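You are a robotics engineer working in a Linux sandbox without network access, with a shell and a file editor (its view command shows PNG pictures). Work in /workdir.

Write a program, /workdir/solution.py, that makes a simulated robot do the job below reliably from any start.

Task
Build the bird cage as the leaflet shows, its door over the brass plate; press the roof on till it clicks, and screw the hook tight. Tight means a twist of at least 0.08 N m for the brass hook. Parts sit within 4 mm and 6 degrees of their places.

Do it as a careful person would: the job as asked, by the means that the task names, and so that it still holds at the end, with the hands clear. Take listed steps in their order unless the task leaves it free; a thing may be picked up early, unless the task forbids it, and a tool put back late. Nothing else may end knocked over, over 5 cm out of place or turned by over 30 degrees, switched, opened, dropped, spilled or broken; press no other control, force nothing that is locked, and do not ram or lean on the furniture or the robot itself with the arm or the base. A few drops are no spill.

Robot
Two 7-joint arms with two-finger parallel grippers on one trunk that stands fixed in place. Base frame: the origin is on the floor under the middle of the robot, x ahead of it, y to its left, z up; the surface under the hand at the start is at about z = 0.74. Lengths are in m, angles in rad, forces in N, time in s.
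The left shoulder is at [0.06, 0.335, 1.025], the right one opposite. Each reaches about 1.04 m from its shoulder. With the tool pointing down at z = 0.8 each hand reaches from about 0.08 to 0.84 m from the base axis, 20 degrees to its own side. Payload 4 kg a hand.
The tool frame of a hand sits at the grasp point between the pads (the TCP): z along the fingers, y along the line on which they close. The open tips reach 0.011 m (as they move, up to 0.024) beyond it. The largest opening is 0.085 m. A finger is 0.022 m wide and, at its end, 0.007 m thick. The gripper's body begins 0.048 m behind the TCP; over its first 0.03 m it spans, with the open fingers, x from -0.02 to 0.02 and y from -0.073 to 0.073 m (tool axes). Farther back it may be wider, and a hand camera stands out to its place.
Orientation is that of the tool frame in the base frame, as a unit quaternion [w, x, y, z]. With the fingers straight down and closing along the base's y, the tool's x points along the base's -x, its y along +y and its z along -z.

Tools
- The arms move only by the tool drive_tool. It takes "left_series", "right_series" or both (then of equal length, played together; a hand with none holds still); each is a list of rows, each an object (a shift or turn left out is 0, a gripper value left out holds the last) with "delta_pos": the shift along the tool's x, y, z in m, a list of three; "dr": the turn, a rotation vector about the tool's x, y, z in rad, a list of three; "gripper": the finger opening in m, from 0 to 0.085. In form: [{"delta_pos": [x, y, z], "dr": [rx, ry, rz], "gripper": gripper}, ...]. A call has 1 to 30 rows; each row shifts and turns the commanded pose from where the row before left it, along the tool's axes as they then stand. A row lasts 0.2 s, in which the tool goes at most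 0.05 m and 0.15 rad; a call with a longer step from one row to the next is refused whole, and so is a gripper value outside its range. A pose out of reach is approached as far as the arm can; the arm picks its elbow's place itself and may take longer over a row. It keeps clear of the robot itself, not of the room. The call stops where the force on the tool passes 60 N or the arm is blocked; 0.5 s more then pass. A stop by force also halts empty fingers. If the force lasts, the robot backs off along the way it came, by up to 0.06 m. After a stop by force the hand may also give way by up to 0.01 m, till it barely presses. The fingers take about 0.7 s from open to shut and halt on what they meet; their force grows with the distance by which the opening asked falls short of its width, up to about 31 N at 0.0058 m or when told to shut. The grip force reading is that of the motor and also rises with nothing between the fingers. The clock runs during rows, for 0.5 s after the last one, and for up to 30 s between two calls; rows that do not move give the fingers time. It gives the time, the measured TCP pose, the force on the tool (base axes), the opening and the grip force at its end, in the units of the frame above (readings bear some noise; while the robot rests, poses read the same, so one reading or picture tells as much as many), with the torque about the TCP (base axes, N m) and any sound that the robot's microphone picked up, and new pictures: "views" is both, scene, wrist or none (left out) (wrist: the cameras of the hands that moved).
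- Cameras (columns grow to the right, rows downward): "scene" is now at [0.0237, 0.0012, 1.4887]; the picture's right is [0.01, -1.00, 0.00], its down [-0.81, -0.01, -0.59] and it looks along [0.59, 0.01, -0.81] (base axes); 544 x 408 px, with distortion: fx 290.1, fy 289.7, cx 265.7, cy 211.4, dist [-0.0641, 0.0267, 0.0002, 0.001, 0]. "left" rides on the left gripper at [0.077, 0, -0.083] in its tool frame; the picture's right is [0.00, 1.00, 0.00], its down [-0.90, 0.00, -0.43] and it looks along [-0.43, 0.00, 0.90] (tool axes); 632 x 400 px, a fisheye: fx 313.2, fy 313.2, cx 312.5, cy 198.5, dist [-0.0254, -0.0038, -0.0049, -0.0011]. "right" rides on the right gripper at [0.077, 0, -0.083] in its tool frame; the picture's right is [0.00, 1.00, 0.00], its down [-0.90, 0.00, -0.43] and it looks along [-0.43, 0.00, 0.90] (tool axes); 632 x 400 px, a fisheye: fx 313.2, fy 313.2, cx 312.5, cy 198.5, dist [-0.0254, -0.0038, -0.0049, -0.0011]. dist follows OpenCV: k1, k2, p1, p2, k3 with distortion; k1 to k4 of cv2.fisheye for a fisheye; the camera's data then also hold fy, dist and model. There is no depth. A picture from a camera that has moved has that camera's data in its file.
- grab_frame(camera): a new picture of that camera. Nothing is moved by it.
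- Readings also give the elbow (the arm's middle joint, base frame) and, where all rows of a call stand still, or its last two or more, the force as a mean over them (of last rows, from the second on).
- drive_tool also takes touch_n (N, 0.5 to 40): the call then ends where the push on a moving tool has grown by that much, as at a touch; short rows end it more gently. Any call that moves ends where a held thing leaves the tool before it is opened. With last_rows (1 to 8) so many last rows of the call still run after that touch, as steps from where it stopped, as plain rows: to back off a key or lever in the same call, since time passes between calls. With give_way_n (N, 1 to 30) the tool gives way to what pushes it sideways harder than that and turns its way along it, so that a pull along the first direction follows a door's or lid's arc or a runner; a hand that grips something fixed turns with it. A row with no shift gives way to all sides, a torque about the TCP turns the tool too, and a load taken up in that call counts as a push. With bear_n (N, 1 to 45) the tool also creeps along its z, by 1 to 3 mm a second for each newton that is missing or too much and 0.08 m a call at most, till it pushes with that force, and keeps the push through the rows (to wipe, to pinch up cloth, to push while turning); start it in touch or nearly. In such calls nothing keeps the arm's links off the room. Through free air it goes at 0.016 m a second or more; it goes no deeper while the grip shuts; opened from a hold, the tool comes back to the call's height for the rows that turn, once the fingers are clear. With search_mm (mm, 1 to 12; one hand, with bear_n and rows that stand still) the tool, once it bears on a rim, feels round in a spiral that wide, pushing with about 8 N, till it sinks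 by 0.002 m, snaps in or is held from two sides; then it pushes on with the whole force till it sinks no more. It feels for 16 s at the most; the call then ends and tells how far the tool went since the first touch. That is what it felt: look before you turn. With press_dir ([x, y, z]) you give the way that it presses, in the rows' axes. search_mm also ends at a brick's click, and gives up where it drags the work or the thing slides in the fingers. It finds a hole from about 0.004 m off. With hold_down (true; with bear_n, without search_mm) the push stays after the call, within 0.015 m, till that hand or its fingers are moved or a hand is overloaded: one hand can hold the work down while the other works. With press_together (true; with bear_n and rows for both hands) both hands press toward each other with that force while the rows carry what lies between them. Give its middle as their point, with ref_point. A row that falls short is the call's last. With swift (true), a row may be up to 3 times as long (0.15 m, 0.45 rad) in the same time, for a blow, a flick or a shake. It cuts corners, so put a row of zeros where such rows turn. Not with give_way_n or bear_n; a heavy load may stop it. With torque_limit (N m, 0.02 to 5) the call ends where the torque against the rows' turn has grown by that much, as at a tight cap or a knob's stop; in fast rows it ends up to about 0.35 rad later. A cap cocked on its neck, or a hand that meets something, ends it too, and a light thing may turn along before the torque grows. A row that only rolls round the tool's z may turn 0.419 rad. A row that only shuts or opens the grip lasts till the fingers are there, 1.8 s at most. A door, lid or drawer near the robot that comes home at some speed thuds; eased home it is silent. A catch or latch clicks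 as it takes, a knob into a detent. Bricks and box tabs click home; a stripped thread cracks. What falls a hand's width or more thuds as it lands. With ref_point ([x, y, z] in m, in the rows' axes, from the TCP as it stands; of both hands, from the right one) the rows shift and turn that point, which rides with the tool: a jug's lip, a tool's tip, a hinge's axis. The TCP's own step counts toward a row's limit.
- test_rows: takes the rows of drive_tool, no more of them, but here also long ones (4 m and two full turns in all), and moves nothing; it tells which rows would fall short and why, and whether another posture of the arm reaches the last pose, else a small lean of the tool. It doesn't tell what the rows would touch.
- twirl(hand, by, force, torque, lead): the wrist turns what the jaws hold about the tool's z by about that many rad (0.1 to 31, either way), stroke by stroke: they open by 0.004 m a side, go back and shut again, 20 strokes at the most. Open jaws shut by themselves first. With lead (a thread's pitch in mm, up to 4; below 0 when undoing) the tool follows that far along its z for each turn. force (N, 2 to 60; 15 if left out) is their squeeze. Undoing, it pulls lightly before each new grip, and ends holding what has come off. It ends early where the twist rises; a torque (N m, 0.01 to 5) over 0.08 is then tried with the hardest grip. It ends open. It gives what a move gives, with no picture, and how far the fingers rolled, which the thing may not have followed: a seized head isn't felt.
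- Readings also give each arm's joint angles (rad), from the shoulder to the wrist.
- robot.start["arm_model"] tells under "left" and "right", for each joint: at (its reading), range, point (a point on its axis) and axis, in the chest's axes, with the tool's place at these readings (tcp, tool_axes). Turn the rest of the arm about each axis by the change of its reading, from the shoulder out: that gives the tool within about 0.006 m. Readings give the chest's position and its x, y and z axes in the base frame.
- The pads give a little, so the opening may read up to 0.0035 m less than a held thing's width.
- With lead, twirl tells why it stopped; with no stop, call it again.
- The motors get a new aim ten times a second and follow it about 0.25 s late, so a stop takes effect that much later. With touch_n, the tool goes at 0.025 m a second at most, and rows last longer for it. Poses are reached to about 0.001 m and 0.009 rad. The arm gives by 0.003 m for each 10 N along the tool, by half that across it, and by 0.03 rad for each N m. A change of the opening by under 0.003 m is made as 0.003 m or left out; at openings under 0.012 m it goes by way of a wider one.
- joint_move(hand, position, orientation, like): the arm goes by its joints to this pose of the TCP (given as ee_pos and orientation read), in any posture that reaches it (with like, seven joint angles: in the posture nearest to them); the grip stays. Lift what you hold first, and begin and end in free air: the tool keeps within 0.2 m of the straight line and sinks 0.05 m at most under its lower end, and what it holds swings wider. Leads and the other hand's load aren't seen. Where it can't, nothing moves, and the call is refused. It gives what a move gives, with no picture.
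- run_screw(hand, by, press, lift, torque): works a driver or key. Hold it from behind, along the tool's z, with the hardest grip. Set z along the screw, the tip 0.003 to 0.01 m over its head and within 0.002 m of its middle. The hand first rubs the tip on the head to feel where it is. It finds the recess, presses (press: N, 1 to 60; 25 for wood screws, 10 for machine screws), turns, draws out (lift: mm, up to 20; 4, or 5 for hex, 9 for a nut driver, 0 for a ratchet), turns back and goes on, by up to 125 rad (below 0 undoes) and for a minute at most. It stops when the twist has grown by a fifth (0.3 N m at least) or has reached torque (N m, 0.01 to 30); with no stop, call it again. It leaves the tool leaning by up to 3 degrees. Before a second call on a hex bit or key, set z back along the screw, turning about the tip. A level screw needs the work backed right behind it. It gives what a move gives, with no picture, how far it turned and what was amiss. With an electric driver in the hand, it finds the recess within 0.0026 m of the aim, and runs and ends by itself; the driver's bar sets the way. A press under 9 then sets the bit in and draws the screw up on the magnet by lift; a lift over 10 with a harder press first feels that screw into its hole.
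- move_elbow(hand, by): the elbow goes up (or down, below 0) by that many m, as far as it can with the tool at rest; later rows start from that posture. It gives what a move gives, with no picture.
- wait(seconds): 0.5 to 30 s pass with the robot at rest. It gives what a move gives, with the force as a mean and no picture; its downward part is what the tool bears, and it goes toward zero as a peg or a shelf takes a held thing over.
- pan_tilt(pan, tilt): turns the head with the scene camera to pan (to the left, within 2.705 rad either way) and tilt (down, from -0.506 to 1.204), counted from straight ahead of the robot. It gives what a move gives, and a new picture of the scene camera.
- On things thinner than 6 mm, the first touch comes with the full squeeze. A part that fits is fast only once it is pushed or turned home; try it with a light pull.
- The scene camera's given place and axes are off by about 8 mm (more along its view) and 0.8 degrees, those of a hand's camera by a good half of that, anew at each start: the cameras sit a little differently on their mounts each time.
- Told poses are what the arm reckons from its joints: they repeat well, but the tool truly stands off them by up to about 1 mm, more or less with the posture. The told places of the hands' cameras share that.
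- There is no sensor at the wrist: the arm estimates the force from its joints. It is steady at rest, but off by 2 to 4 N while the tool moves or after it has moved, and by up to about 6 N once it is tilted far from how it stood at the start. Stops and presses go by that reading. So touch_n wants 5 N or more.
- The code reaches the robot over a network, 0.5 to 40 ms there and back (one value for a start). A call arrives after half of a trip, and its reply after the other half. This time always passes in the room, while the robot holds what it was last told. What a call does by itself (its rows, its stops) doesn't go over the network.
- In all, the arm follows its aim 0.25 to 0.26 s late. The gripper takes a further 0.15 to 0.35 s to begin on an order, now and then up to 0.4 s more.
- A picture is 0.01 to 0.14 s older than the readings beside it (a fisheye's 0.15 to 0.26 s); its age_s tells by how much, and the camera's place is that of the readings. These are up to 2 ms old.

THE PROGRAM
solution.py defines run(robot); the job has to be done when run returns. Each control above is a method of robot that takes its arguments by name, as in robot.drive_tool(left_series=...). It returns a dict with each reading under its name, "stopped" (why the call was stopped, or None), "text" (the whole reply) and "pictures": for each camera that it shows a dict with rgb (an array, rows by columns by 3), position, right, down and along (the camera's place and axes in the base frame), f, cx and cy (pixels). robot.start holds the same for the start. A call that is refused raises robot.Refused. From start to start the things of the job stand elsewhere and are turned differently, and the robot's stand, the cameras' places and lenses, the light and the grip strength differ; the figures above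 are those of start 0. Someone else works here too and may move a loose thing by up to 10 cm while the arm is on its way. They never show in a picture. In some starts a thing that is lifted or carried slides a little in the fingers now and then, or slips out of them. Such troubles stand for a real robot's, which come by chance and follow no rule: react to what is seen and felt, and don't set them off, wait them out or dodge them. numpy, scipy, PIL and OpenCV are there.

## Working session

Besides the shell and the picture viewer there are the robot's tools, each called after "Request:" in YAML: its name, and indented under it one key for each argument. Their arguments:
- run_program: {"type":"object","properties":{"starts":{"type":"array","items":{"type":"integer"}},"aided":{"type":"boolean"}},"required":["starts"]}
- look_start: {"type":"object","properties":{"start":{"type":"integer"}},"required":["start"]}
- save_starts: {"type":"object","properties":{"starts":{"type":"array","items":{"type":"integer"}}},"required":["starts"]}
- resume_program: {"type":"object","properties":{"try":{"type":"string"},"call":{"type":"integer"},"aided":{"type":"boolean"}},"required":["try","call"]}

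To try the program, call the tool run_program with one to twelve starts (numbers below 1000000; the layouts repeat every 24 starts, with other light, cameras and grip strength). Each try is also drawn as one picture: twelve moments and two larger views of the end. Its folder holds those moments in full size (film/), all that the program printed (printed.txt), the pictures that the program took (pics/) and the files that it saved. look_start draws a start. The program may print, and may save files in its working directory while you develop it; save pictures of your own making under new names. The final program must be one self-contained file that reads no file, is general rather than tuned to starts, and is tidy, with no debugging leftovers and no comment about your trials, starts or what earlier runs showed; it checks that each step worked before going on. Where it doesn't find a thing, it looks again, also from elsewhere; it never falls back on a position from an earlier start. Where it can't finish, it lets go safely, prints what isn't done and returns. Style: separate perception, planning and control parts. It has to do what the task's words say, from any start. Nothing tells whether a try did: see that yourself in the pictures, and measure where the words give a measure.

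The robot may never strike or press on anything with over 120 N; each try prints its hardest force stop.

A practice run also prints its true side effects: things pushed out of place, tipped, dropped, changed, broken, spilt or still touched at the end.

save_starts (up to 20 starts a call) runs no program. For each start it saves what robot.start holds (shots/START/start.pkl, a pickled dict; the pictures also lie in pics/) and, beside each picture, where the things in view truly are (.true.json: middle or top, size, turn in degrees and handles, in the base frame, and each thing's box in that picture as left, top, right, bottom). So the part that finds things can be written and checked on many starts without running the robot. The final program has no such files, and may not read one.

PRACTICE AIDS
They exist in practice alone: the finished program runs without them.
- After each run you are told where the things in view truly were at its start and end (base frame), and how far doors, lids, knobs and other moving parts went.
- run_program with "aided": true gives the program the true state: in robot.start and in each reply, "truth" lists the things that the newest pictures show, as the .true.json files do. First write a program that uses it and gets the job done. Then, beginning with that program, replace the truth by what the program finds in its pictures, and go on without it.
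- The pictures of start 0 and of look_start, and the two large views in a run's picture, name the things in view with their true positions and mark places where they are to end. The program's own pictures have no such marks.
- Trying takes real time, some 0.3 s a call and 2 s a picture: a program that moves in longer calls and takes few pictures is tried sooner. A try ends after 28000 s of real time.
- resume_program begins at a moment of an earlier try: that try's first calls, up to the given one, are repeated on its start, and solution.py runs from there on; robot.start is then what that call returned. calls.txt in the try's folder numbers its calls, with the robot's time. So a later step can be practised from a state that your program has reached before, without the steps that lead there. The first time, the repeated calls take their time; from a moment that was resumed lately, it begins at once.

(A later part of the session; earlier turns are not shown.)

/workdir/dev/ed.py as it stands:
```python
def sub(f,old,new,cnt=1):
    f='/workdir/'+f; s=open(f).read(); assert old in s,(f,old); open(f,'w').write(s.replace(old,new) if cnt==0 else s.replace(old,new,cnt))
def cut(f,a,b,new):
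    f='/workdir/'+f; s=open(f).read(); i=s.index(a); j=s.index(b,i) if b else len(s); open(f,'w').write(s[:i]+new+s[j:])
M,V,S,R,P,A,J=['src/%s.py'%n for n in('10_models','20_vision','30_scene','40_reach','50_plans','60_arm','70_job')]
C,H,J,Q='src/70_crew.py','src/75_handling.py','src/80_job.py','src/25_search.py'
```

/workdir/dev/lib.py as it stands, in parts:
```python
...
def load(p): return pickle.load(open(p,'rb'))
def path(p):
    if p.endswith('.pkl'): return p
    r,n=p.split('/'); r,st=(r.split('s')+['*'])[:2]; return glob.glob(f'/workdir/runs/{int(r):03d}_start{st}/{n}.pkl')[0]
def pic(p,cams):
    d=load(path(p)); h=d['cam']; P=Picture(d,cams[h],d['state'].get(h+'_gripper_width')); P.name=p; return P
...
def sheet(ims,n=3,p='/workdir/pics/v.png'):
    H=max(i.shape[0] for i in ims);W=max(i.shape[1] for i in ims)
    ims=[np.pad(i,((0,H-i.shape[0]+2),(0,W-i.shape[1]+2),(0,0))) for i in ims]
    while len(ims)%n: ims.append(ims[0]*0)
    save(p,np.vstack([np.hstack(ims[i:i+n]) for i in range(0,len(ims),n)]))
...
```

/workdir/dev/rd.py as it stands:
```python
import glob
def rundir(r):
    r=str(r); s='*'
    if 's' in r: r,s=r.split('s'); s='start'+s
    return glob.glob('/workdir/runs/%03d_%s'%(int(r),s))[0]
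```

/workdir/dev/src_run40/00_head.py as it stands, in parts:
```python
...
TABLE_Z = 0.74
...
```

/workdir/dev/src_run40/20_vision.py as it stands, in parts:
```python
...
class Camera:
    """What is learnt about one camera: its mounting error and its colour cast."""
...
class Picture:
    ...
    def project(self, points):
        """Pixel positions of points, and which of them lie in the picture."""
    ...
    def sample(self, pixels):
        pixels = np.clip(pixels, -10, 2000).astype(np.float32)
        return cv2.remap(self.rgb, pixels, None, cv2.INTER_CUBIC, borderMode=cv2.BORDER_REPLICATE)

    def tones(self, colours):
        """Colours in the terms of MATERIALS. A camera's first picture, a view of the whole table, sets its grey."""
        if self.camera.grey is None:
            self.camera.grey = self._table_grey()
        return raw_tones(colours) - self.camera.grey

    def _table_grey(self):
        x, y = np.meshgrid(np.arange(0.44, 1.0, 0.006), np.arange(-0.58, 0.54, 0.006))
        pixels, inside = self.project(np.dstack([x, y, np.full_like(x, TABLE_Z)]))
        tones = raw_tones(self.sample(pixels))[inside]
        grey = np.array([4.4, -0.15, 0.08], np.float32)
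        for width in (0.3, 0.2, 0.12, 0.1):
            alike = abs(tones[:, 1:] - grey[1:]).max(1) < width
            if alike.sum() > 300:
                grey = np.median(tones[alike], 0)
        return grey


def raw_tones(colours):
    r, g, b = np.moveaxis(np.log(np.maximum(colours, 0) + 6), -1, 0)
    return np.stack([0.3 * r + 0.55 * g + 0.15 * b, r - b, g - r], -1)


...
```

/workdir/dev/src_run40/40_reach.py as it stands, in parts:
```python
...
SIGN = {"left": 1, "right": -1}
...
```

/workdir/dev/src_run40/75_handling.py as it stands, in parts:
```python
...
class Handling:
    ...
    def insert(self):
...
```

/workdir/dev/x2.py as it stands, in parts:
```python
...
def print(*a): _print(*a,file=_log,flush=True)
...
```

```bash
cd /workdir; grep -v '^  #' runs/040_start98/log.txt | cut -c1-260 | head -50; ls runs/040_start98 | head -60
```

```text
     FIT  | left [-2.1  4.  -4.5 -0.1  0.1  0.3] n 260
     FIT  | right [-1.2 -2.1 -2.2  0.2  0.4 -0.1] n 276
     FIND cage frame 1 (0.6156 -0.0195 0.7400 y-0.05 t0.00) 4.5s
     FIT cage frame:0.03/0.02/0.08/0.86/0.50/0.69 | cage frame [ 1.  -0.2  0.   0.   0.   0. ] n 2552
     FIT cage frame:0.06/0.08/0.14/0.85/0.76/0.70 | cage frame [ 0.2 -0.2  0.   0.   0.   0. ] left [-1.2 -0.6 -0.3 -0.5  0.2 -0.6] right [-0.1  0.1 -0.1  0.   0.  -0.1] n 3332
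     FIT cage frame:0.09/0.07/0.16/0.85/0.76/0.70 | cage frame [ 0.1 -0.2  0.   0.   0.   0.1] left [-1.4 -0.6 -0.3 -0.5  0.3 -0.7] right [-0.1  0.1 -0.1  0.1  0.  -0.1] n 3351
TROUBLE the cameras could not be calibrated on the frame #41
     FIT  | left [-2.3  3.5 -3.5 -0.1 -0.  -0. ] n 266
     FIT  | right [-1.1 -2.1 -2.2  0.2  0.3 -0.1] n 276
     FIND cage frame 1 (0.6157 -0.0190 0.7400 y-0.10 t0.00) 5.1s
     FIT cage frame:0.04/0.01/0.11/0.84/0.75/0.58 | cage frame [ 1.4 -0.6  0.   0.   0.   0.2] n 2555
     FIT cage frame:0.06/0.04/0.17/0.85/0.79/0.72 | cage frame [-0.3 -0.2  0.   0.   0.   0. ] left [-1.  -0.6 -2.9 -0.4  0.2  0.2] right [-0.2  0.2 -0.1  0.1  0.1 -0.2] n 3340
     FIT cage frame:0.06/0.04/0.22/0.85/0.79/0.72 | cage frame [-0.3 -0.2  0.   0.   0.   0. ] left [-1.3 -0.4 -3.3 -0.4  0.2  0.1] right [-0.3  0.2 -0.1  0.1  0.1 -0.2] n 3327
TROUBLE the cameras could not be calibrated on the frame #79
     FIT  | left [-2.3  3.4 -3.3 -0.1 -0.1 -0.1] n 266
     FIT  | right [-1.2 -2.1 -2.2  0.2  0.4 -0.1] n 278
     FIND cage frame 1 (0.6157 -0.0192 0.7400 y-0.10 t0.00) 5.0s
     FIT cage frame:0.03/0.02/0.02/0.84/0.72/0.65 | cage frame [ 1.  -0.3  0.   0.   0.   0.2] n 2544
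     FIT cage frame:0.04/0.01/0.12/0.84/0.76/0.72 | cage frame [-0.4 -0.3  0.   0.   0.   0. ] left [-0.9 -1.  -2.  -0.4  0.3  0.3] right [-0.1  0.1 -0.1  0.1 -0.  -0.1] n 3331
     FIT cage frame:0.06/0.05/0.14/0.85/0.76/0.71 | cage frame [-0.3 -0.4  0.   0.   0.  -0. ] left [-1.6 -1.  -1.8 -0.5  0.5 -0.1] right [-0.1  0.1 -0.1  0.1 -0.  -0.1] n 3326
TROUBLE the cameras could not be calibrated on the frame #117
     FIT  | left [-2.3  3.5 -3.5 -0.1 -0.  -0. ] n 266
     FIT  | right [-1.1 -2.1 -2.2  0.2  0.4 -0.1] n 276
     FIND cage frame 1 (0.6158 -0.0191 0.7400 y-0.09 t0.00) 5.0s
     FIT cage frame:0.04/0.01/0.08/0.84/0.75/0.70 | cage frame [ 1.1 -0.5  0.   0.   0.   0.2] n 2552
     FIT cage frame:0.09/0.03/0.13/0.84/0.74/0.78 | cage frame [ 0.1 -0.3  0.   0.   0.   0.1] left [-0.1  0.  -1.4 -0.4  0.1  0.1] right [-0.2  0.1 -0.1  0.1  0.1 -0.1] n 3336
     FIT cage frame:0.10/0.07/0.14/0.84/0.74/0.78 | cage frame [ 0.  -0.1  0.   0.   0.   0. ] left [-0.4  0.1 -1.5 -0.4  0.1 -0.1] right [-0.2  0.1 -0.   0.1  0.  -0.1] n 3336
TROUBLE the cameras could not be calibrated on the frame #155
     FIT  | left [-2.3  3.4 -3.3 -0.1 -0.  -0.1] n 266
     FIT  | right [-1.2 -2.1 -2.2  0.2  0.4 -0.1] n 276
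     FIND cage frame 1 (0.6161 -0.0189 0.7400 y-0.10 t0.00) 4.8s
     FIT cage frame:0.06/0.02/0.07/0.88/0.69/0.65 | cage frame [ 0.9 -0.6  0.   0.   0.   0.2] n 2548
     FIT cage frame:0.08/0.02/0.16/0.86/0.76/0.74 | cage frame [ 0.  0.  0.  0.  0. -0.] left [ 0.4  1.  -3.2 -0.3 -0.1  0.3] right [-0.2  0.1 -0.1  0.1  0.  -0.1] n 3343
     FIT cage frame:0.08/0.03/0.13/0.86/0.76/0.75 | cage frame [ 0.   0.1  0.   0.   0.  -0. ] left [ 0.9  0.9 -3.  -0.3 -0.2  0.5] right [-0.2  0.1 -0.1  0.1  0.  -0.1] n 3327
TROUBLE the cameras could not be calibrated on the frame #193
     FIT  | left [-2.3  3.5 -3.4 -0.1 -0.  -0. ] n 266
     FIT  | right [-1.2 -2.1 -2.2  0.2  0.4 -0.1] n 276
     FIND cage frame 1 (0.6158 -0.0196 0.7400 y-0.06 t0.00) 4.9s
     FIT cage frame:0.02/0.02/0.08/0.87/0.65/0.69 | cage frame [1.2 0.1 0.  0.  0.  0.2] n 2546
     FIT cage frame:0.05/0.05/0.16/0.86/0.76/0.75 | cage frame [-0.4 -0.3  0.   0.   0.  -0.1] left [-1.5 -1.1 -1.8 -0.6  0.4 -0.1] right [-0.1  0.1 -0.1  0.1 -0.  -0.1] n 3335
     FIT cage frame:0.08/0.06/0.15/0.85/0.76/0.76 | cage frame [-0.2 -0.4  0.   0.   0.  -0. ] left [-1.1 -0.1 -1.2 -0.5  0.4 -0.3] right [-0.1  0.1 -0.1  0.1 -0.  -0.1] n 3336
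TROUBLE the cameras could not be calibrated on the frame #231
TROUBLE too many tries #231
calls.txt
f001_p003.jpg
f002_p003.jpg
f003_p009.jpg
f004_p009.jpg
f005_p009.jpg
f006_p013.jpg
f007_p013.jpg
f008_p019.jpg
f009_p019.jpg
f010_p019.jpg
f011_p023.jpg
f012_p023.jpg
f013_p029.jpg
f014_p029.jpg
f015_p029.jpg
f016_p033.jpg
f017_p033.jpg
f018_p039.jpg
f019_p039.jpg
f020_p039.jpg
f021_p043.jpg
f022_p043.jpg
f023_p049.jpg
f024_p049.jpg
f025_p049.jpg
f026_p053.jpg
f027_p053.jpg
f028_p059.jpg
f029_p059.jpg
f030_p059.jpg
film
film.png
log.txt
p000.pkl
p001.pkl
p002.pkl
p003.pkl
p004.pkl
p005.pkl
p006.pkl
p007.pkl
p008.pkl
p009.pkl
p010.pkl
p011.pkl
p012.pkl
p013.pkl
p014.pkl
p015.pkl
p016.pkl
p017.pkl
p018.pkl
p019.pkl
p020.pkl
p021.pkl
p022.pkl
p023.pkl
p024.pkl
p025.pkl
```

```bash
cd /workdir && cat dev/ov.py; cat dev/lib.py | head -80
```

```text
"""ov.py run n cols scale f1 f2 ...: overlays side by side"""
import sys,glob,cv2,numpy as np
from rd import rundir
r,cols,sc=rundir(sys.argv[1]),int(sys.argv[2]),float(sys.argv[3]); ims=[]
for f in sys.argv[4:]:
    k=None
    if ':' in f: f,k=f.split(':')
    p=glob.glob(f'{r}/f{int(f):03d}_*.jpg')[0]; a=cv2.imread(p); T=np.split(a,max(1,a.shape[0]//800)) if a.shape[0]%800==0 else [a]
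    for t in (T if k is None else [T[int(k)]]):
        t=cv2.resize(t,(int(1264*sc),int(800*sc)),interpolation=cv2.INTER_AREA); cv2.putText(t,p.split('/')[-1],(4,16),0,.55,(0,255,255),1); ims.append(t)
while len(ims)%cols: ims.append(ims[0]*0)
cv2.imwrite('/workdir/pics/v.png',np.vstack([np.hstack(ims[i:i+cols]) for i in range(0,len(ims),cols)]))
import glob,pickle,sys,os
for _f in sorted(glob.glob('/workdir/src/*.py')): exec(compile(open(_f).read(),_f,'exec'))
np.set_printoptions(suppress=True,precision=2,linewidth=170)
def load(p): return pickle.load(open(p,'rb'))
def path(p):
    if p.endswith('.pkl'): return p
    r,n=p.split('/'); r,st=(r.split('s')+['*'])[:2]; return glob.glob(f'/workdir/runs/{int(r):03d}_start{st}/{n}.pkl')[0]
def pic(p,cams):
    d=load(path(p)); h=d['cam']; P=Picture(d,cams[h],d['state'].get(h+'_gripper_width')); P.name=p; return P
def save(p,im): cv2.imwrite(p,np.ascontiguousarray(im[:,:,::-1]))
def sheet(ims,n=3,p='/workdir/pics/v.png'):
    H=max(i.shape[0] for i in ims);W=max(i.shape[1] for i in ims)
    ims=[np.pad(i,((0,H-i.shape[0]+2),(0,W-i.shape[1]+2),(0,0))) for i in ims]
    while len(ims)%n: ims.append(ims[0]*0)
    save(p,np.vstack([np.hstack(ims[i:i+n]) for i in range(0,len(ims),n)]))
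def overlay(fit,P,s=2,crop=None,size=None,only=None):
    tr=[(t,f) for t,f in zip(fit.traces,fit.found) if t.picture is P]
    im=P.data['rgb']; g=min(2.0,110/np.median(im)); im=np.clip(im*g,0,255).astype(np.uint8)
    x0=y0=0
    if crop:
        px=np.vstack([t.pixels for t,f in tr if only is None or t.thing in only] or [np.array([[0,0],[631,399]])]); lo=np.maximum(px.min(0)-12,0).astype(int); hi=(px.max(0)+12).astype(int)
        x0,y0=lo; im=im[y0:hi[1],x0:hi[0]]; s=min(size/max(im.shape[:2]),6)
    im=cv2.resize(im,None,fx=s,fy=s,interpolation=cv2.INTER_CUBIC)
    for t,f in tr:
        px=(P.project(apply(t.thing.pose,t.points))[0]-(x0,y0)+0.5)*s-0.5
        for p,ok in zip(px,f): cv2.circle(im,(int(p[0]*16),int(p[1]*16)),16,(0,255,0) if ok else (255,0,0),-1,cv2.LINE_AA,4)
    return im[::-1,::-1].copy() if P.pads is not None else im
def mmdeg(T): return untwist(T)/spread(1,1,1,1,1,1)
def grid(P,T,w,h,px=500,step=10,o2=(0,0),plane='xy',off=0,label='',gain=None):
    """rectified view of a plane of pose T (mm)"""
    res=w/px; U,V=np.meshgrid(o2[0]-w/2+np.arange(px)*res,o2[1]+h/2-np.arange(int(h/res))*res)
    L=np.full(U.shape+(3,),float(off)); L[...,'xyz'.index(plane[0])]=U; L[...,'xyz'.index(plane[1])]=V
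    im=P.sample(P.project(apply(T,L*MM))[0]); im=np.clip(im*(gain or min(2.5,120/np.median(im))),0,255).astype(np.uint8); H=im.shape[0]
    us=np.arange(np.ceil((o2[0]-w/2)/step),(o2[0]+w/2)/step)*step; vs=np.arange(np.ceil((o2[1]-h/2)/step),(o2[1]+h/2)/step)*step
    k=max(1,int(np.ceil(30*res/step)))
    for u in us:
        X=int(round((u-o2[0]+w/2)/res))
        if round(u/step)%k==0: cv2.putText(im,'%d'%u,(X-10,H-4),0,0.36,(255,255,0),1)
        for v in vs: cv2.drawMarker(im,(X,int(round((h/2-(v-o2[1]))/res))),(0,255,255),cv2.MARKER_CROSS,4,1)
    for v in vs: cv2.putText(im,'%d'%v,(1,int(round((h/2-(v-o2[1]))/res))+4),0,0.36,(255,255,0),1)
    cv2.putText(im,label,(40,14),0,0.5,(255,255,255),1)
    return im

from scipy.spatial import cKDTree
def dimfit(pics,items,scenery,free,fingers=False,rounds=4,widths=(2.0,1.5,1.0),sig=2.0,fixed=(),show=True):
    """items: list of (things, builder, dims dict). Fits dims with poses."""
    targets=[t for th,_,_ in items for t in th]
    fit=Fit(pics,targets,scenery,free,fingers)
    keys=[(i,k) for i,(_,_,d) in enumerate(items) for k in d if k not in fixed]
    d0={ik:items[ik[0]][2][ik[1]] for ik in keys}
    for r in range(rounds):
        for th,b,d in items:
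            s=b(**d)
            for t in th: t.shape=s
        band=widths if r<rounds-2 else (1.0,0.8,0.7)
        fit._trace(fit.targets,math.ceil(3*band[0]))
        pert={ik:items[ik[0]][1](**{**items[ik[0]][2],ik[1]:items[ik[0]][2][ik[1]]+1e-5}) for ik in keys}
        JD=[]
        for tr in fit.traces:
            J=np.zeros((len(tr.points),len(keys)))
            if tr.thing in targets:
                eye=apply(inverse(tr.thing.pose),tr.picture.view[:3,3]); E=tr.thing.shape.edges(eye)[0]
                idx=cKDTree(E).query(tr.points)[1]; g=tr.linearise()[2]@tr.thing.pose[:3,:3]
                for j,ik in enumerate(keys):
                    if tr.thing in items[ik[0]][0]:
                        E2=pert[ik].edges(eye)[0]
                        if len(E2)!=len(E): continue
                        J[:,j]=(((E2-E)[idx]/1e-5)*g).sum(1)
            JD.append(J)
        JD=np.vstack(JD)*sig
        ev=np.vstack([t.evidence for t in fit.traces]); pl=np.vstack([t.places for t in fit.traces])
        x0=np.array([(items[i][2][k]-d0[i,k])/sig for i,k in keys]); x=x0.copy(); n=len(fit.state)
        for w in np.repeat(band,2):
            off,rows=fit._linearise(); off=off+JD@(x-x0); A=np.c_[rows,JD]
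            ms=pl-off[:,None]; W=ev*np.exp(-0.5*(ms/w)**2); best=np.arange(len(A)),W.argmax(1); m,wt=ms[best],W[best]
            H=A.T@(A*wt[:,None])+np.eye(A.shape[1]); st=np.r_[fit.state,x]; st=st+np.linalg.solve(H,A.T@(wt*m)-st)
            fit._set(st[:n]); x=st[n:]
        for (i,k),v in zip(keys,x): items[i][2][k]=d0[i,k]+v*sig
    sd=np.sqrt(np.diag(np.linalg.inv(H)))[n:]*sig
    for th,b,d in items:
```

```bash
cd /workdir/dev && cat > /tmp/a.py <<'E'
import sys; sys.path.insert(0,'/workdir/dev')
from lib import *
ims=[]
for n in range(10):
    d=load(path('40s98/p%03d'%n)); print(n,d['cam'],d['rgb'].mean((0,1)),np.median(d['rgb']), d['f'],d['cx'],d['cy'])
    if n in (0,2,4,5,6,7): ims.append(d['rgb'])
sheet(ims,2)
E
cp /tmp/a.py a.py; OMP_NUM_THREADS=1 python3 a.py; cp ../pics/v.png ../pics/v1.png; python3 ov.py 40s98 2 0.6 5:0 5:1 5:2 5:3 1:0 1:1
```

```text
0 left [ 78.08 103.63 108.89] 84.0 313.2 312.5 198.5
1 left [ 77.88 103.12 107.43] 84.0 313.2 312.5 198.5
2 right [ 96.69 102.04  99.16] 94.0 313.2 312.5 198.5
3 right [94.3  99.16 95.9 ] 88.0 313.2 312.5 198.5
4 left [69.27 90.49 96.36] 79.0 313.2 312.5 198.5
5 left [ 74.31  95.87 101.46] 79.0 313.2 312.5 198.5
6 left [ 78.37 100.81 107.8 ] 88.0 313.2 312.5 198.5
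7 right [101.39 105.87  97.04] 91.0 313.2 312.5 198.5
8 right [ 99.54 104.43  93.  ] 88.0 313.2 312.5 198.5
9 right [109.1  114.18 104.42] 98.0 313.2 312.5 198.5
```

View /workdir/pics/v1.png

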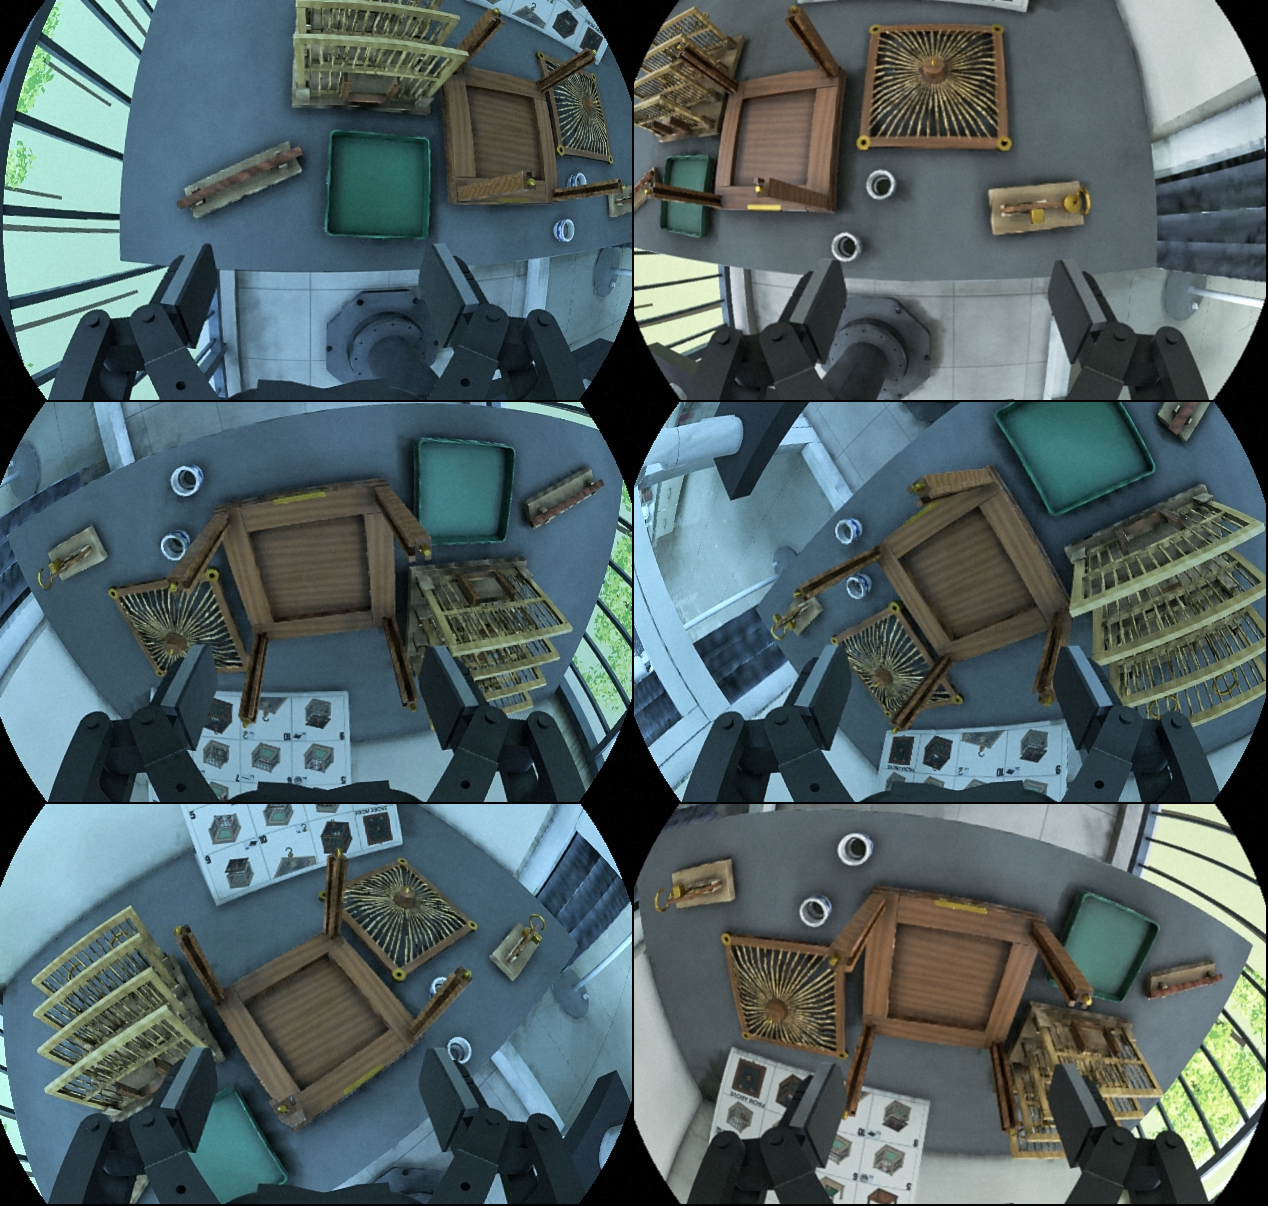

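View /workdir/pics/v.png

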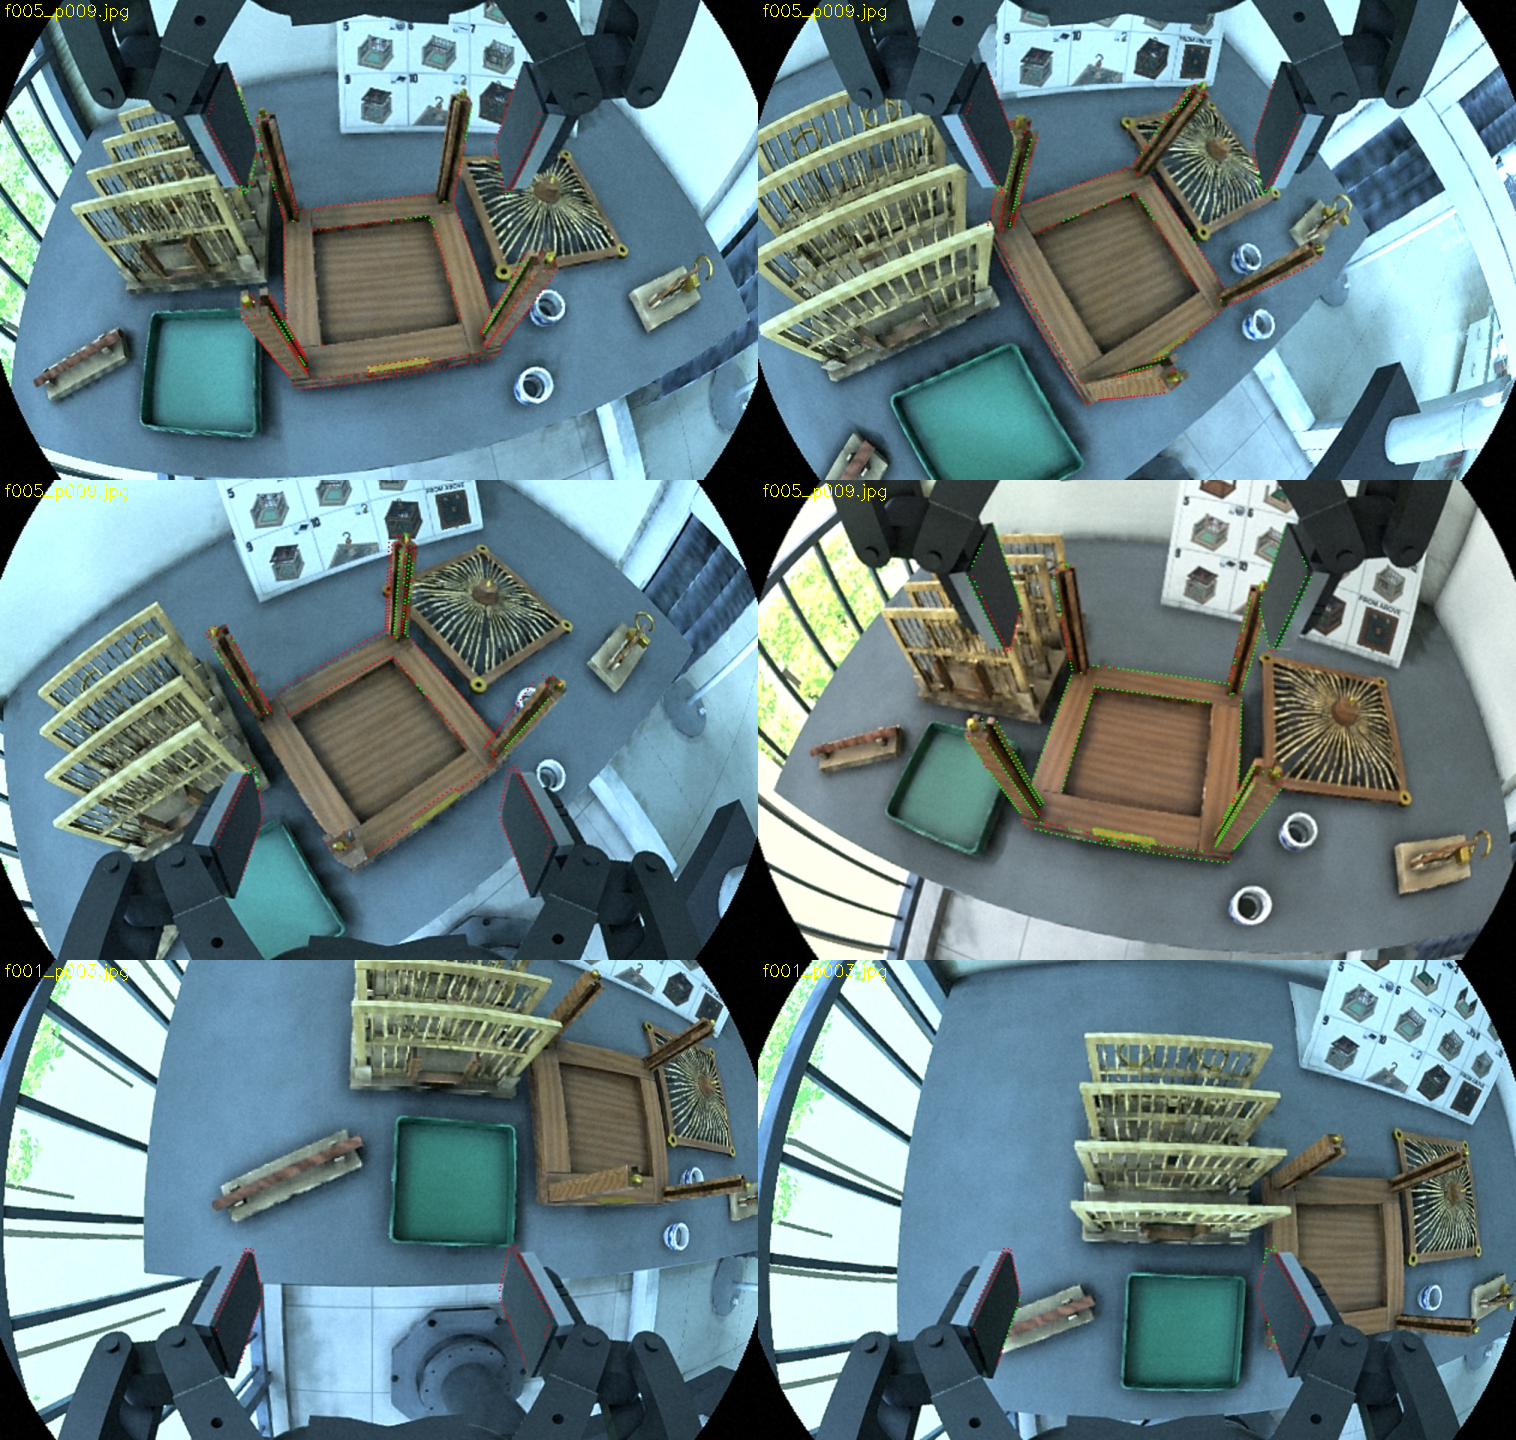

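```bash
cd /workdir/dev && sed -n '/^MATERIALS/,/^COLOURS/p' ../src/10_models.py; cat > a.py <<'E'
from lib import *
def tones_of(P):
    x, y = np.meshgrid(np.arange(0.44, 1.0, 0.006), np.arange(-0.58, 0.54, 0.006))
    pixels, inside = P.project(np.dstack([x, y, np.full_like(x, TABLE_Z)]))
    return raw_tones(P.sample(pixels))[inside]
def mode(t):
    step=t[::len(t)//400+1]
    votes=(abs(step[:,None,1:]-step[None,:,1:]).max(2)<0.06).sum(1)
    g=step[votes.argmax()]
    for w in (0.12,0.1): 
        al=abs(t[:,1:]-g[1:]).max(1)<w; g=np.median(t[al],0)
    return g,al.mean()
rows=[]
for r in sorted(glob.glob('/workdir/runs/0[34]*_start*')):
    if int(r.split('/')[-1][:3]) not in (33,36,37,39,40): continue
    for n in (0,2):
        cams={k:Camera(k) for k in SIGN}; P=pic(r+'/p%03d.pkl'%n,cams); t=tones_of(P); old=P._table_grey(); g,share=mode(t)
        rows.append(g)
        if abs(old-g).max()>0.02 or abs(g[1]+.15)>0.25 or abs(g[2]-.08)>0.2: print(r[-12:],P.camera.name,'old',old,'median',np.median(t,0),'mode',g,'%.2f'%share)
rows=np.array(rows); print(len(rows),rows.mean(0),rows.std(0),rows.min(0),rows.max(0))
E
OMP_NUM_THREADS=1 python3 a.py
```

```text
MATERIALS = {
    "table": (0.0, 0.02, 0.0, 0.6, 0.14, 0.08),
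    "wood": (-0.25, 0.73, -0.38, 0.7, 0.26, 0.12),
    "bamboo": (0.2, 0.62, -0.22, 0.6, 0.20, 0.08),
    "pine": (0.0, 0.44, -0.19, 0.6, 0.16, 0.08),
    "brass": (0.25, 1.05, -0.26, 0.6, 0.32, 0.10),
    "green": (-0.25, -0.19, 0.36, 0.7, 0.16, 0.16),
    "china": (0.8, 0.05, -0.03, 0.22, 0.16, 0.09),
    "blue": (0.0, -0.4, 0.08, 0.7, 0.4, 0.15),
    "rubber": (-0.6, 0.05, -0.02, 0.6, 0.2, 0.12),
    "steel": (0.25, 0.0, 0.0, 0.6, 0.2, 0.12),
    "hollow": (-0.4, 0.1, -0.03, 0.9, 0.5, 0.25),
    "unknown": (0.0, 0.0, 0.0, 3.0, 3.0, 3.0),
    "hand": (0.0, 0.0, 0.0, 3.0, 3.0, 3.0),
}
MATERIAL = {name: index for index, name in enumerate(MATERIALS)}
COLOURS = np.array(list(MATERIALS.values()), np.float32)
s/033_start6 right old [ 4.14 -0.41  0.21] median [ 4.11 -0.37  0.18] mode [ 4.14 -0.41  0.21] 0.49
/040_start98 left old [4.5  0.04 0.1 ] median [ 4.47 -0.42  0.29] mode [ 4.54 -0.49  0.32] 0.45
112 [ 4.39 -0.18  0.1 ] [0.2  0.08 0.04] [ 3.76 -0.49  0.01] [ 4.75 -0.02  0.32]
```

```bash
cd /workdir && python3 - <<'E'
exec(open('dev/ed.py').read())
sub(V,'''        x, y = np.meshgrid(np.arange(0.44, 1.0, 0.006), np.arange(-0.58, 0.54, 0.006))
''','''        """The commonest tone on the table."""
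        x, y = np.meshgrid(np.arange(0.44, 1.0, 0.006), np.arange(-0.58, 0.54, 0.006))
''')
sub(V,'''        grey = np.array([4.4, -0.15, 0.08], np.float32)
        for width in (0.3, 0.2, 0.12, 0.1):
            alike = abs(tones[:, 1:] - grey[1:]).max(1) < width
            if alike.sum() > 300:
                grey = np.median(tones[alike], 0)
''','''        some = tones[::len(tones) // 400 + 1]
        grey = some[(abs(some[:, None, 1:] - some[:, 1:]).max(2) < 0.06).sum(1).argmax()]
        for width in (0.12, 0.1):
            grey = np.median(tones[abs(tones[:, 1:] - grey[1:]).max(1) < width], 0)
''')
E
n=$(grep -n '== run sliding door' runs/040_start103/log.txt | head -1 | cut -d: -f1); tail -n +$n runs/040_start103/log.txt | grep -v 'FIND\|joint\| drive\|grab\|  #[0-9]* p' | cut -c1-210 | head -90
```

```text
== run sliding door right cost 2.7 
     FIT door holder:0.91 | door holder [ 0.1  0.5  0.   0.   0.  -0.2] n 265
     FIT sliding door:0.33 | sliding door [-1.9 -0.   0.  -0.   0.   0. ] n 102
     FIT sliding door:0.84 | sliding door [ 7.   0.3  0.   0.3  0.  -0.1] n 101
     FIT sliding door:0.84 | sliding door [-0.8  0.2  0.   0.4  0.  -0.1] n 101
     FIT sliding door:0.83 | sliding door [-7.2  0.2  0.   0.4  0.  -0.1] n 100
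     FIT sliding door:0.36 | sliding door [3.1 0.  0.  0.2 0.  0.3] n 113
     FIT hook:0.70 | hook [-0.4 -0.   0.  -0.3  0.   0.6] n 54
     FIT door holder:0.91 | door holder [-0.5 -0.4  0.   0.   0.   0. ] n 145
     FIT door holder:0.72 | door holder [ 0.5  1.4  0.   0.   0.  -0.4] n 309
     FIT sliding door:0.23 | sliding door [ 0.1 -0.1  0.   0.1  0.  -0.1] n 135
     FIT sliding door:0.83 | sliding door [ 7.3 -0.8  0.  -0.6  0.  -0.1] n 99
     FIT sliding door:0.83 | sliding door [-0.6 -0.6  0.  -0.6  0.  -0. ] n 99
     FIT sliding door:0.80 | sliding door [-7.4 -0.4  0.  -0.5  0.   0. ] n 94
     FIT sliding door:0.24 | sliding door [ 0.9 -0.   0.  -0.2  0.   0. ] n 132
     FIT hook:0.76 | hook [ 0.8  0.2  0.   0.2  0.  -0.1] n 82
     FIT door holder:0.85 | door holder [-0.2  0.1  0.   0.   0.  -0.2] n 171
== lift sliding door 
== carry_over sliding door 
     FIT sliding door:0.71 | sliding door [ 1.  -0.4 -0.7 -0.3 -0.4 -0. ] n 106
     HOLD [ 1.2 -0.5 -0.4 -0.4 -0.5 -0. ] 0.1s
     FIT cage frame:0.69/0.77 | cage frame [ 0.  -0.6  0.   0.   0.   0. ] n 553
     FIT sliding door:0.90/0.88 cage frame:0.73/0.77 front grille:0.70/0.70 | sliding door [ 0.5 -0.2  1.2  0.3  0.1 -0.1] cage frame [0. 0. 0. 0. 0. 0.] front grille [-0.3  0.2  0.  -0.1 -0.  -0. ] n 1339
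     HOLD [ 1.8 -0.6  0.7 -0.1 -0.3 -0.1] 2.1s
     BRING [ 0.34 -0.79 -1.6  -0.03 -0.29 -0.1 ]
     ENDCOST 1.4
     ENDCOST 3.0
== insert sliding door 
     FIT cage frame:0.79/0.82 | cage frame [-0. -0.  0.  0.  0.  0.] n 537
     FIT sliding door:0.75/0.51 cage frame:0.78/0.82 front grille:0.88/0.75 | sliding door [ 0.2 -0.   0.2 -0.1  0.  -0.1] cage frame [0. 0. 0. 0. 0. 0.] front grille [-0.4  0.2 -0.1 -0.1  0.  -0.1] n 1153
     FIT sliding door:0.73/0.51 cage frame:0.78/0.81 front grille:0.88/0.73 | sliding door [ 0.2 -0.2  0.3 -0.3  0.  -0.1] cage frame [0. 0. 0. 0. 0. 0.] front grille [-0.   0.  -0.1 -0.  -0.  -0. ] n 1164
     FIT sliding door:0.70/0.53 cage frame:0.77/0.82 front grille:0.87/0.73 | sliding door [-1.7 -0.2 -6.4 -0.3  0.1 -0.1] cage frame [0. 0. 0. 0. 0. 0.] front grille [ 0.1  0.  -0.1 -0.  -0.  -0. ] n 1146
     FIT sliding door:0.73/0.56 cage frame:0.77/0.80 front grille:0.87/0.73 | sliding door [ -3.8  -0.3 -14.   -0.4   0.1  -0.2] cage frame [0. 0. 0. 0. 0. 0.] front grille [ 0.   0.  -0.1 -0.  -0.  -0. ] n 115
     HOLD [ 1.9 -0.7  0.9 -0.2 -0.3 -0.2] 5.5s
     BRING [ -0.22 -11.95  11.32   0.08   0.2    0.07]
     FIT cage frame:0.80/0.80 | cage frame [-0. -0.  0.  0.  0. -0.] n 540
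     FIT sliding door:0.88/0.56 cage frame:0.80/0.80 front grille:0.74/0.67 | sliding door [ 0.3 -0.   0.1 -0.1  0.1  0. ] cage frame [0. 0. 0. 0. 0. 0.] front grille [-0.4  0.2 -0.  -0.1  0.  -0.1] n 1186
     HOLD [ 2.1 -0.7  0.7 -0.2 -0.2 -0.2] 2.2s
     BRING [-0.09  0.25 -0.8  -0.19  0.24 -0.02]
     LOWERED True [ 0.62 -0.21  0.59  0.04  0.    0.06]
== check sliding door 
     FIT sliding door:0.50/0.33 cage frame:0.81/0.82 | sliding door [ 0.8 -0.2 -0.5 -0.1 -0.4 -0.6] cage frame [0. 0. 0. 0. 0. 0.] n 641
     FIT sliding door:0.51/0.31 cage frame:0.79/0.82 | sliding door [ 1.1 -0.2 -0.7 -0.1 -0.6 -0.9] cage frame [0. 0. 0. 0. 0. 0.] n 640
     FIT sliding door:0.62/0.38 cage frame:0.82/0.82 | sliding door [ 1.5  5.4  5.4  3.2 -0.4  1. ] cage frame [0. 0. 0. 0. 0. 0.] n 650
     FIT sliding door:0.21/0.33 cage frame:0.79/0.82 | sliding door [-0.2  3.1  2.6  1.1  1.2  0.3] cage frame [0. 0. 0. 0. 0. 0.] n 627
     FIT cage frame:0.82/0.82 | cage frame [-0.  0.  0.  0.  0. -0.] n 494
     FIT sliding door:0.58/0.38 cage frame:0.81/0.82 | sliding door [-0.1  0.4  0.2  0.6  0.1 -0.6] cage frame [0. 0. 0. 0. 0. 0.] n 642
     FIT sliding door:0.54/0.35 cage frame:0.82/0.82 | sliding door [-0.2  0.3  0.4  0.7  0.1 -0.7] cage frame [0. 0. 0. 0. 0. 0.] n 641
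     FIT sliding door:0.40/0.40 cage frame:0.81/0.82 | sliding door [-0.3  1.2  6.1 -0.   1.   0.9] cage frame [0. 0. 0. 0. 0. 0.] n 634
     FIT sliding door:0.24/0.04 cage frame:0.82/0.82 | sliding door [ 0.9  6.7  6.9 -1.6  0.2 -1.3] cage frame [0. 0. 0. 0. 0. 0.] n 595
TROUBLE the sliding door is not seen in its place #544
== find_again
== look_about [ 0.52 -0.02  0.78]
     FALLEN sliding door False [0.504, -0.021, 0.824] (0.5131 -0.0211 0.7881 y-90.15 t1.38) sliding door 23.9s
== look_about [ 0.52 -0.02  0.78]
     FALLEN sliding door True [0.509, -0.02, 0.823] (0.5235 -0.0202 0.7895 y-92.25 t10.44) sliding door 27.0s
== run sliding door right cost 5.0 
     FIT sliding door:0.17 | sliding door [-2.5  0.2  0.   0.   0.   2.6] n 113
     FIT sliding door:0.46 | sliding door [8.4 0.9 0.  0.  0.  2.1] n 111
     FIT sliding door:0.46 | sliding door [0.3 1.  0.  0.  0.  2.2] n 108
     FIT sliding door:0.41 | sliding door [-7.7  1.   0.   0.   0.   2.3] n 109
     FIT sliding door:0.27 | sliding door [ 7.7  1.3  0.   0.   0.  -0.3] n 164
     FIT sliding door:0.22 | sliding door [-0.4 -0.4  0.   0.   0.  -0.1] n 136
     FIT sliding door:0.20 | sliding door [ 2.  -0.5  0.   0.   0.   1. ] n 134
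     FIT sliding door:0.32 | sliding door [-0.9 -0.7  0.   0.   0.   0.2] n 116
     FIT sliding door:0.13 | sliding door [-1.4 -0.4  0.   0.   0.   0.3] n 120
     FIT sliding door:0.31 | sliding door [ 0.3  0.2  0.   0.   0.  -0.2] n 137
TROUBLE the sliding door is not where it was #680
== find_again
== look_about [ 0.52 -0.02  0.78]
     FALLEN sliding door False [0.504, -0.02, 0.823] (0.5137 -0.0202 0.7870 y-90.06 t1.21) sliding door 23.2s
== look_about [ 0.52 -0.02  0.78]
     FALLEN sliding door True [0.505, -0.021, 0.823] (0.5146 -0.0216 0.7878 y-89.33 t2.43) sliding door 26.0s
== run sliding door right cost 5.6 
     FIT sliding door:0.22 | sliding door [ 9.2 -0.5  0.   0.   0.  -0. ] n 109
     FIT sliding door:0.25 | sliding door [ 1.4 -0.4  0.   0.   0.  -0.1] n 105
     FIT sliding door:0.52 | sliding door [ 0.1 -0.1  0.   0.   0.  -0.4] n 99
     FIT sliding door:0.28 | sliding door [-1.9  0.1  0.   0.   0.  -0.7] n 138
     FIT sliding door:0.43 | sliding door [ 0.1  0.3  0.   0.   0.  -0.4] n 127
     FIT sliding door:0.22 | sliding door [-0.3 -1.2  0.   0.   0.  -1.5] n 174
     FIT sliding door:0.26 | sliding door [ 2.9 -1.1  0.   0.   0.  -0.7] n 115
     FIT sliding door:0.53 | sliding door [ 0.  -0.1  0.   0.   0.  -0.9] n 102
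     FIT sliding door:0.29 | sliding door [-2.6  0.3  0.   0.   0.  -0.6] n 120
     FIT sliding door:0.39 | sliding door [ 0.6  0.4  0.   0.   0.  -0.1] n 145
== lift sliding door 
== carry_over sliding door 
     FIT sliding door:0.86 | sliding door [ 2.6 -0.5  1.  -0.3 -1.9 -0.1] n 122
     HOLD [ 2.5 -0.4  1.2 -0.4 -1.8  0. ] 0.1s
     FIT cage frame:0.87/0.75 | cage frame [ 1.6 -0.7  0.   0.   0.   0.1] n 465
     FIT sliding door:0.83/0.84 cage frame:0.77/0.75 front grille:0.84/0.71 | sliding door [ 0.3 -0.4  1.1 -0.   0.6 -0.1] cage frame [0. 0. 0. 0. 0. 0.] front grille [ 1.4 -0.1 -0.   0.  -0.   0.1] n 1377
```

```bash
cd /workdir && n=$(grep -n '== check sliding door' runs/040_start103/log.txt | head -1 | cut -d: -f1); head -n $n runs/040_start103/log.txt | grep -c ' FIT '; tail -n +$n runs/040_start103/log.txt | head -5 | cut -c1-150; for r in runs/039_start* runs/040_start*; do echo -n "$r "; grep -A4 '== check sliding door' $r/log.txt | grep 'FIT' | head -1 | cut -c1-130; done
```

```text
470
== check sliding door 
  #542 p134 right check sliding door
  #544 p135 left check sliding door
     FIT sliding door:0.50/0.33 cage frame:0.81/0.82 | sliding door [ 0.8 -0.2 -0.5 -0.1 -0.4 -0.6] cage frame [0. 0. 0. 0. 0. 0.] n 641
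     FIT sliding door:0.51/0.31 cage frame:0.79/0.82 | sliding door [ 1.1 -0.2 -0.7 -0.1 -0.6 -0.9] cage frame [0. 0. 0. 0. 0. 0.] n 640
runs/039_start72      FIT sliding door:0.23/0.45 cage frame:0.66/0.69 | sliding door [ 0.1 -0.9  0.5  0.2 -0.2 -0.7] cage frame [0. 0. 0. 0. 0. 0.]
runs/039_start73      FIT sliding door:0.49/0.32 cage frame:0.75/0.82 | sliding door [ 0.1 -0.1 -0.2  0.8 -0.  -0.6] cage frame [0. 0. 0. 0. 0. 0.]
runs/039_start74      FIT sliding door:0.39/0.35 cage frame:0.71/0.79 | sliding door [ 0.3  0.3 -1.  -0.   0.1 -0.6] cage frame [0. 0. 0. 0. 0. 0.]
runs/039_start75      FIT sliding door:0.43/0.52 cage frame:0.78/0.85 | sliding door [-0.  -0.1 -0.8  0.2  0.2 -0.4] cage frame [0. 0. 0. 0. 0. 0.]
runs/039_start76      FIT sliding door:0.51/0.43 cage frame:0.69/0.76 | sliding door [-0.  -0.6 -0.5 -0.5  0.4 -0.1] cage frame [0. 0. 0. 0. 0. 0.]
runs/039_start77 runs/039_start78      FIT sliding door:0.46/0.56 cage frame:0.75/0.88 | sliding door [ 0.6 -0.7 -0.6 -0.1 -0.2 -1. ] cage frame [0. 0. 0. 0. 0. 0.]
runs/039_start79      FIT sliding door:0.30/0.38 cage frame:0.64/0.78 | sliding door [ 0.2 -0.9  0.4  0.5 -0.1 -0.5] cage frame [0. 0. 0. 0. 0. 0.]
runs/039_start80      FIT sliding door:0.44/0.44 cage frame:0.72/0.85 | sliding door [-0.4  0.1  0.1  0.9 -0.1 -0.1] cage frame [0. 0. 0. 0. 0. 0.]
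runs/039_start81      FIT sliding door:0.63/0.39 cage frame:0.78/0.67 | sliding door [-0.1  0.2 -0.4 -0.4  0.4  0.2] cage frame [0. 0. 0. 0. 0. 0.]
runs/039_start82 runs/039_start83      FIT sliding door:0.46/0.45 cage frame:0.81/0.82 | sliding door [ 0.1 -0.6  0.5  0.  -0.6 -0.2] cage frame [0. 0. 0. 0. 0. 0.]
runs/040_start100      FIT sliding door:0.38/0.27 cage frame:0.67/0.79 | sliding door [ 0.5  0.1 -0.3  0.3 -0.6  0.7] cage frame [0. 0. 0. 0. 0. 0.]
runs/040_start101      FIT sliding door:0.52/0.34 cage frame:0.53/0.80 | sliding door [ 0.8 -0.2 -0.4 -0.2 -0.3 -0.2] cage frame [0. 0. 0. 0. 0. 0.]
runs/040_start102      FIT sliding door:0.47/0.48 cage frame:0.63/0.83 | sliding door [ 0.  -0.1 -0.1  0.3 -0.1 -0.3] cage frame [0. 0. 0. 0. 0. 0.]
runs/040_start103      FIT sliding door:0.50/0.33 cage frame:0.81/0.82 | sliding door [ 0.8 -0.2 -0.5 -0.1 -0.4 -0.6] cage frame [0. 0. 0. 0. 0. 0.]
runs/040_start72      FIT sliding door:0.35/0.33 cage frame:0.62/0.75 | sliding door [ 0.6 -0.1 -0.2  0.6 -0.8 -1. ] cage frame [0. 0. 0. 0. 0. 0.]
runs/040_start77      FIT sliding door:0.56/0.30 cage frame:0.69/0.81 | sliding door [ 0.3  0.1 -1.3  0.3  0.3  0.1] cage frame [0. 0. 0. 0. 0. 0.]
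runs/040_start81      FIT sliding door:0.49/0.39 cage frame:0.81/0.67 | sliding door [ 0.3  0.2 -0.6  0.1 -0.  -0.3] cage frame [0. 0. 0. 0. 0. 0.]
runs/040_start82      FIT sliding door:0.50/0.60 cage frame:0.73/0.82 | sliding door [ 0.6 -1.   0.5 -0.2 -0.2 -0.2] cage frame [0. 0. 0. 0. 0. 0.]
runs/040_start96      FIT sliding door:0.46/0.57 cage frame:0.82/0.78 | sliding door [ 0.3 -0.7 -0.1 -0.1 -0.2 -0.2] cage frame [0. 0. 0. 0. 0. 0.]
runs/040_start97      FIT sliding door:0.44/0.45 cage frame:0.60/0.80 | sliding door [ 0.4  0.6 -1.2  1.   0.1 -0.1] cage frame [0. 0. 0. 0. 0. 0.]
runs/040_start98 runs/040_start99      FIT sliding door:0.49/0.54 cage frame:0.79/0.86 | sliding door [ 0.1 -0.1 -0.2 -0.   0.6  0.5] cage frame [0. 0. 0. 0. 0. 0.]
```

```bash
cd /workdir && sed -n '/^def grille_shape\|^def door\|^DOOR/,+14p' src/10_models.py | head -90; cat dev/recheck.py
```

```text
DOOR = Shape([box("wood", (-28.9, 28.9), (-2.3, 2.3), (62, 71.8)), box("wood", (-22.3, 22.3), (-2.3, 2.3), (0, 11.5)),
              box("brass", (-6.3, 6.3), (-19.4, -2.3), (60.5, 70.9))]
             + [box("wood", x, (-2.3, 2.3), (0, 62)) for x in both((22.3, 28.9))]
             + [rod("bamboo", (x, 0, 11.5), (x, 0, 62), 3, traced=False) for x in (-11, 0, 11)], spacing=3)
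DOOR_HOLDER = Shape([box("pine", (-64.8, 64.8), (-29.8, 29.8), (0, 17.5))]
                    + [box("pine", (-53.2, 3.2), y, (17.5, 42)) for y in both((4, 7))])

COLLAR = Shape([disc("brass", 25.8, (0, 12))], spacing=2)
HOOK_BOW = [(16.1 * math.cos(a * DEG), 0, 44.5 + 16.1 * math.sin(a * DEG)) for a in range(-60, 211, 30)]
HOOK = Shape(COLLAR.solids + wire("brass", [(0, 0, 12), (0, 0, 26), *HOOK_BOW], 4.5), spacing=3)

HUB_TOP, STUD_TOP = 52 * MM, 63 * MM    # over the roof's underside
THREAD, THREAD_PITCH = 5.5 * MM, 1 * MM
ROOF = Shape([disc("wood", 39.5, (31.5, 36.5)), disc("wood", 27.6, (36.5, 52)), disc("brass", 4.6, (52, 63))]
             + copies([box("wood", (89.2, 103.7), (-90, 90), (0, 10)),
"""recheck.py RUN STARTS PART: replays the checks"""
from replay import *
for st in sys.argv[2].split(','):
    run=f'{sys.argv[1]}s{st}'
    for c in sightings(run):
        if re.search(sys.argv[3],c['part']) and 'check' in c:
            s,cams=state_scene(run,c['call']); by={t.name:t for t in s.things}; part=by[c['part']]; s.put_in(part,s.frame)
            step=[x for x in leaflet(s) if x.part is part][0]
            Ps=[pic(f'{run}/{n}',cams) for n in c['check']]; d=load(path(Ps[0].name))
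            for t in s.things: t.pose=d['things'][t.name]
            tool=toolpose(Ps[0].name,c['side']); hand=[Thing('hand',hand_shape(round(d['state'][c['side']+'_gripper_width'],3)),tool)]
            del FITS[:]
            ok=s.sight(part,part.pose,spread(2,2,2,1.5,1.5,1.5),Ps,hand,{})
            pl=min((step.seat()@turn('z',y) for y in step.grips.turns),key=lambda p:gap(p,part.pose)[1])
            print(run,c['part'],ok,mmdeg(inverse(pl)@part.pose).round(1),'%.1f'%(gap(pl,part.pose)[0]/MM),' '.join('/'.join('%.2f'%f.support(f.targets[0],P) for P in Ps) for f in FITS))
```

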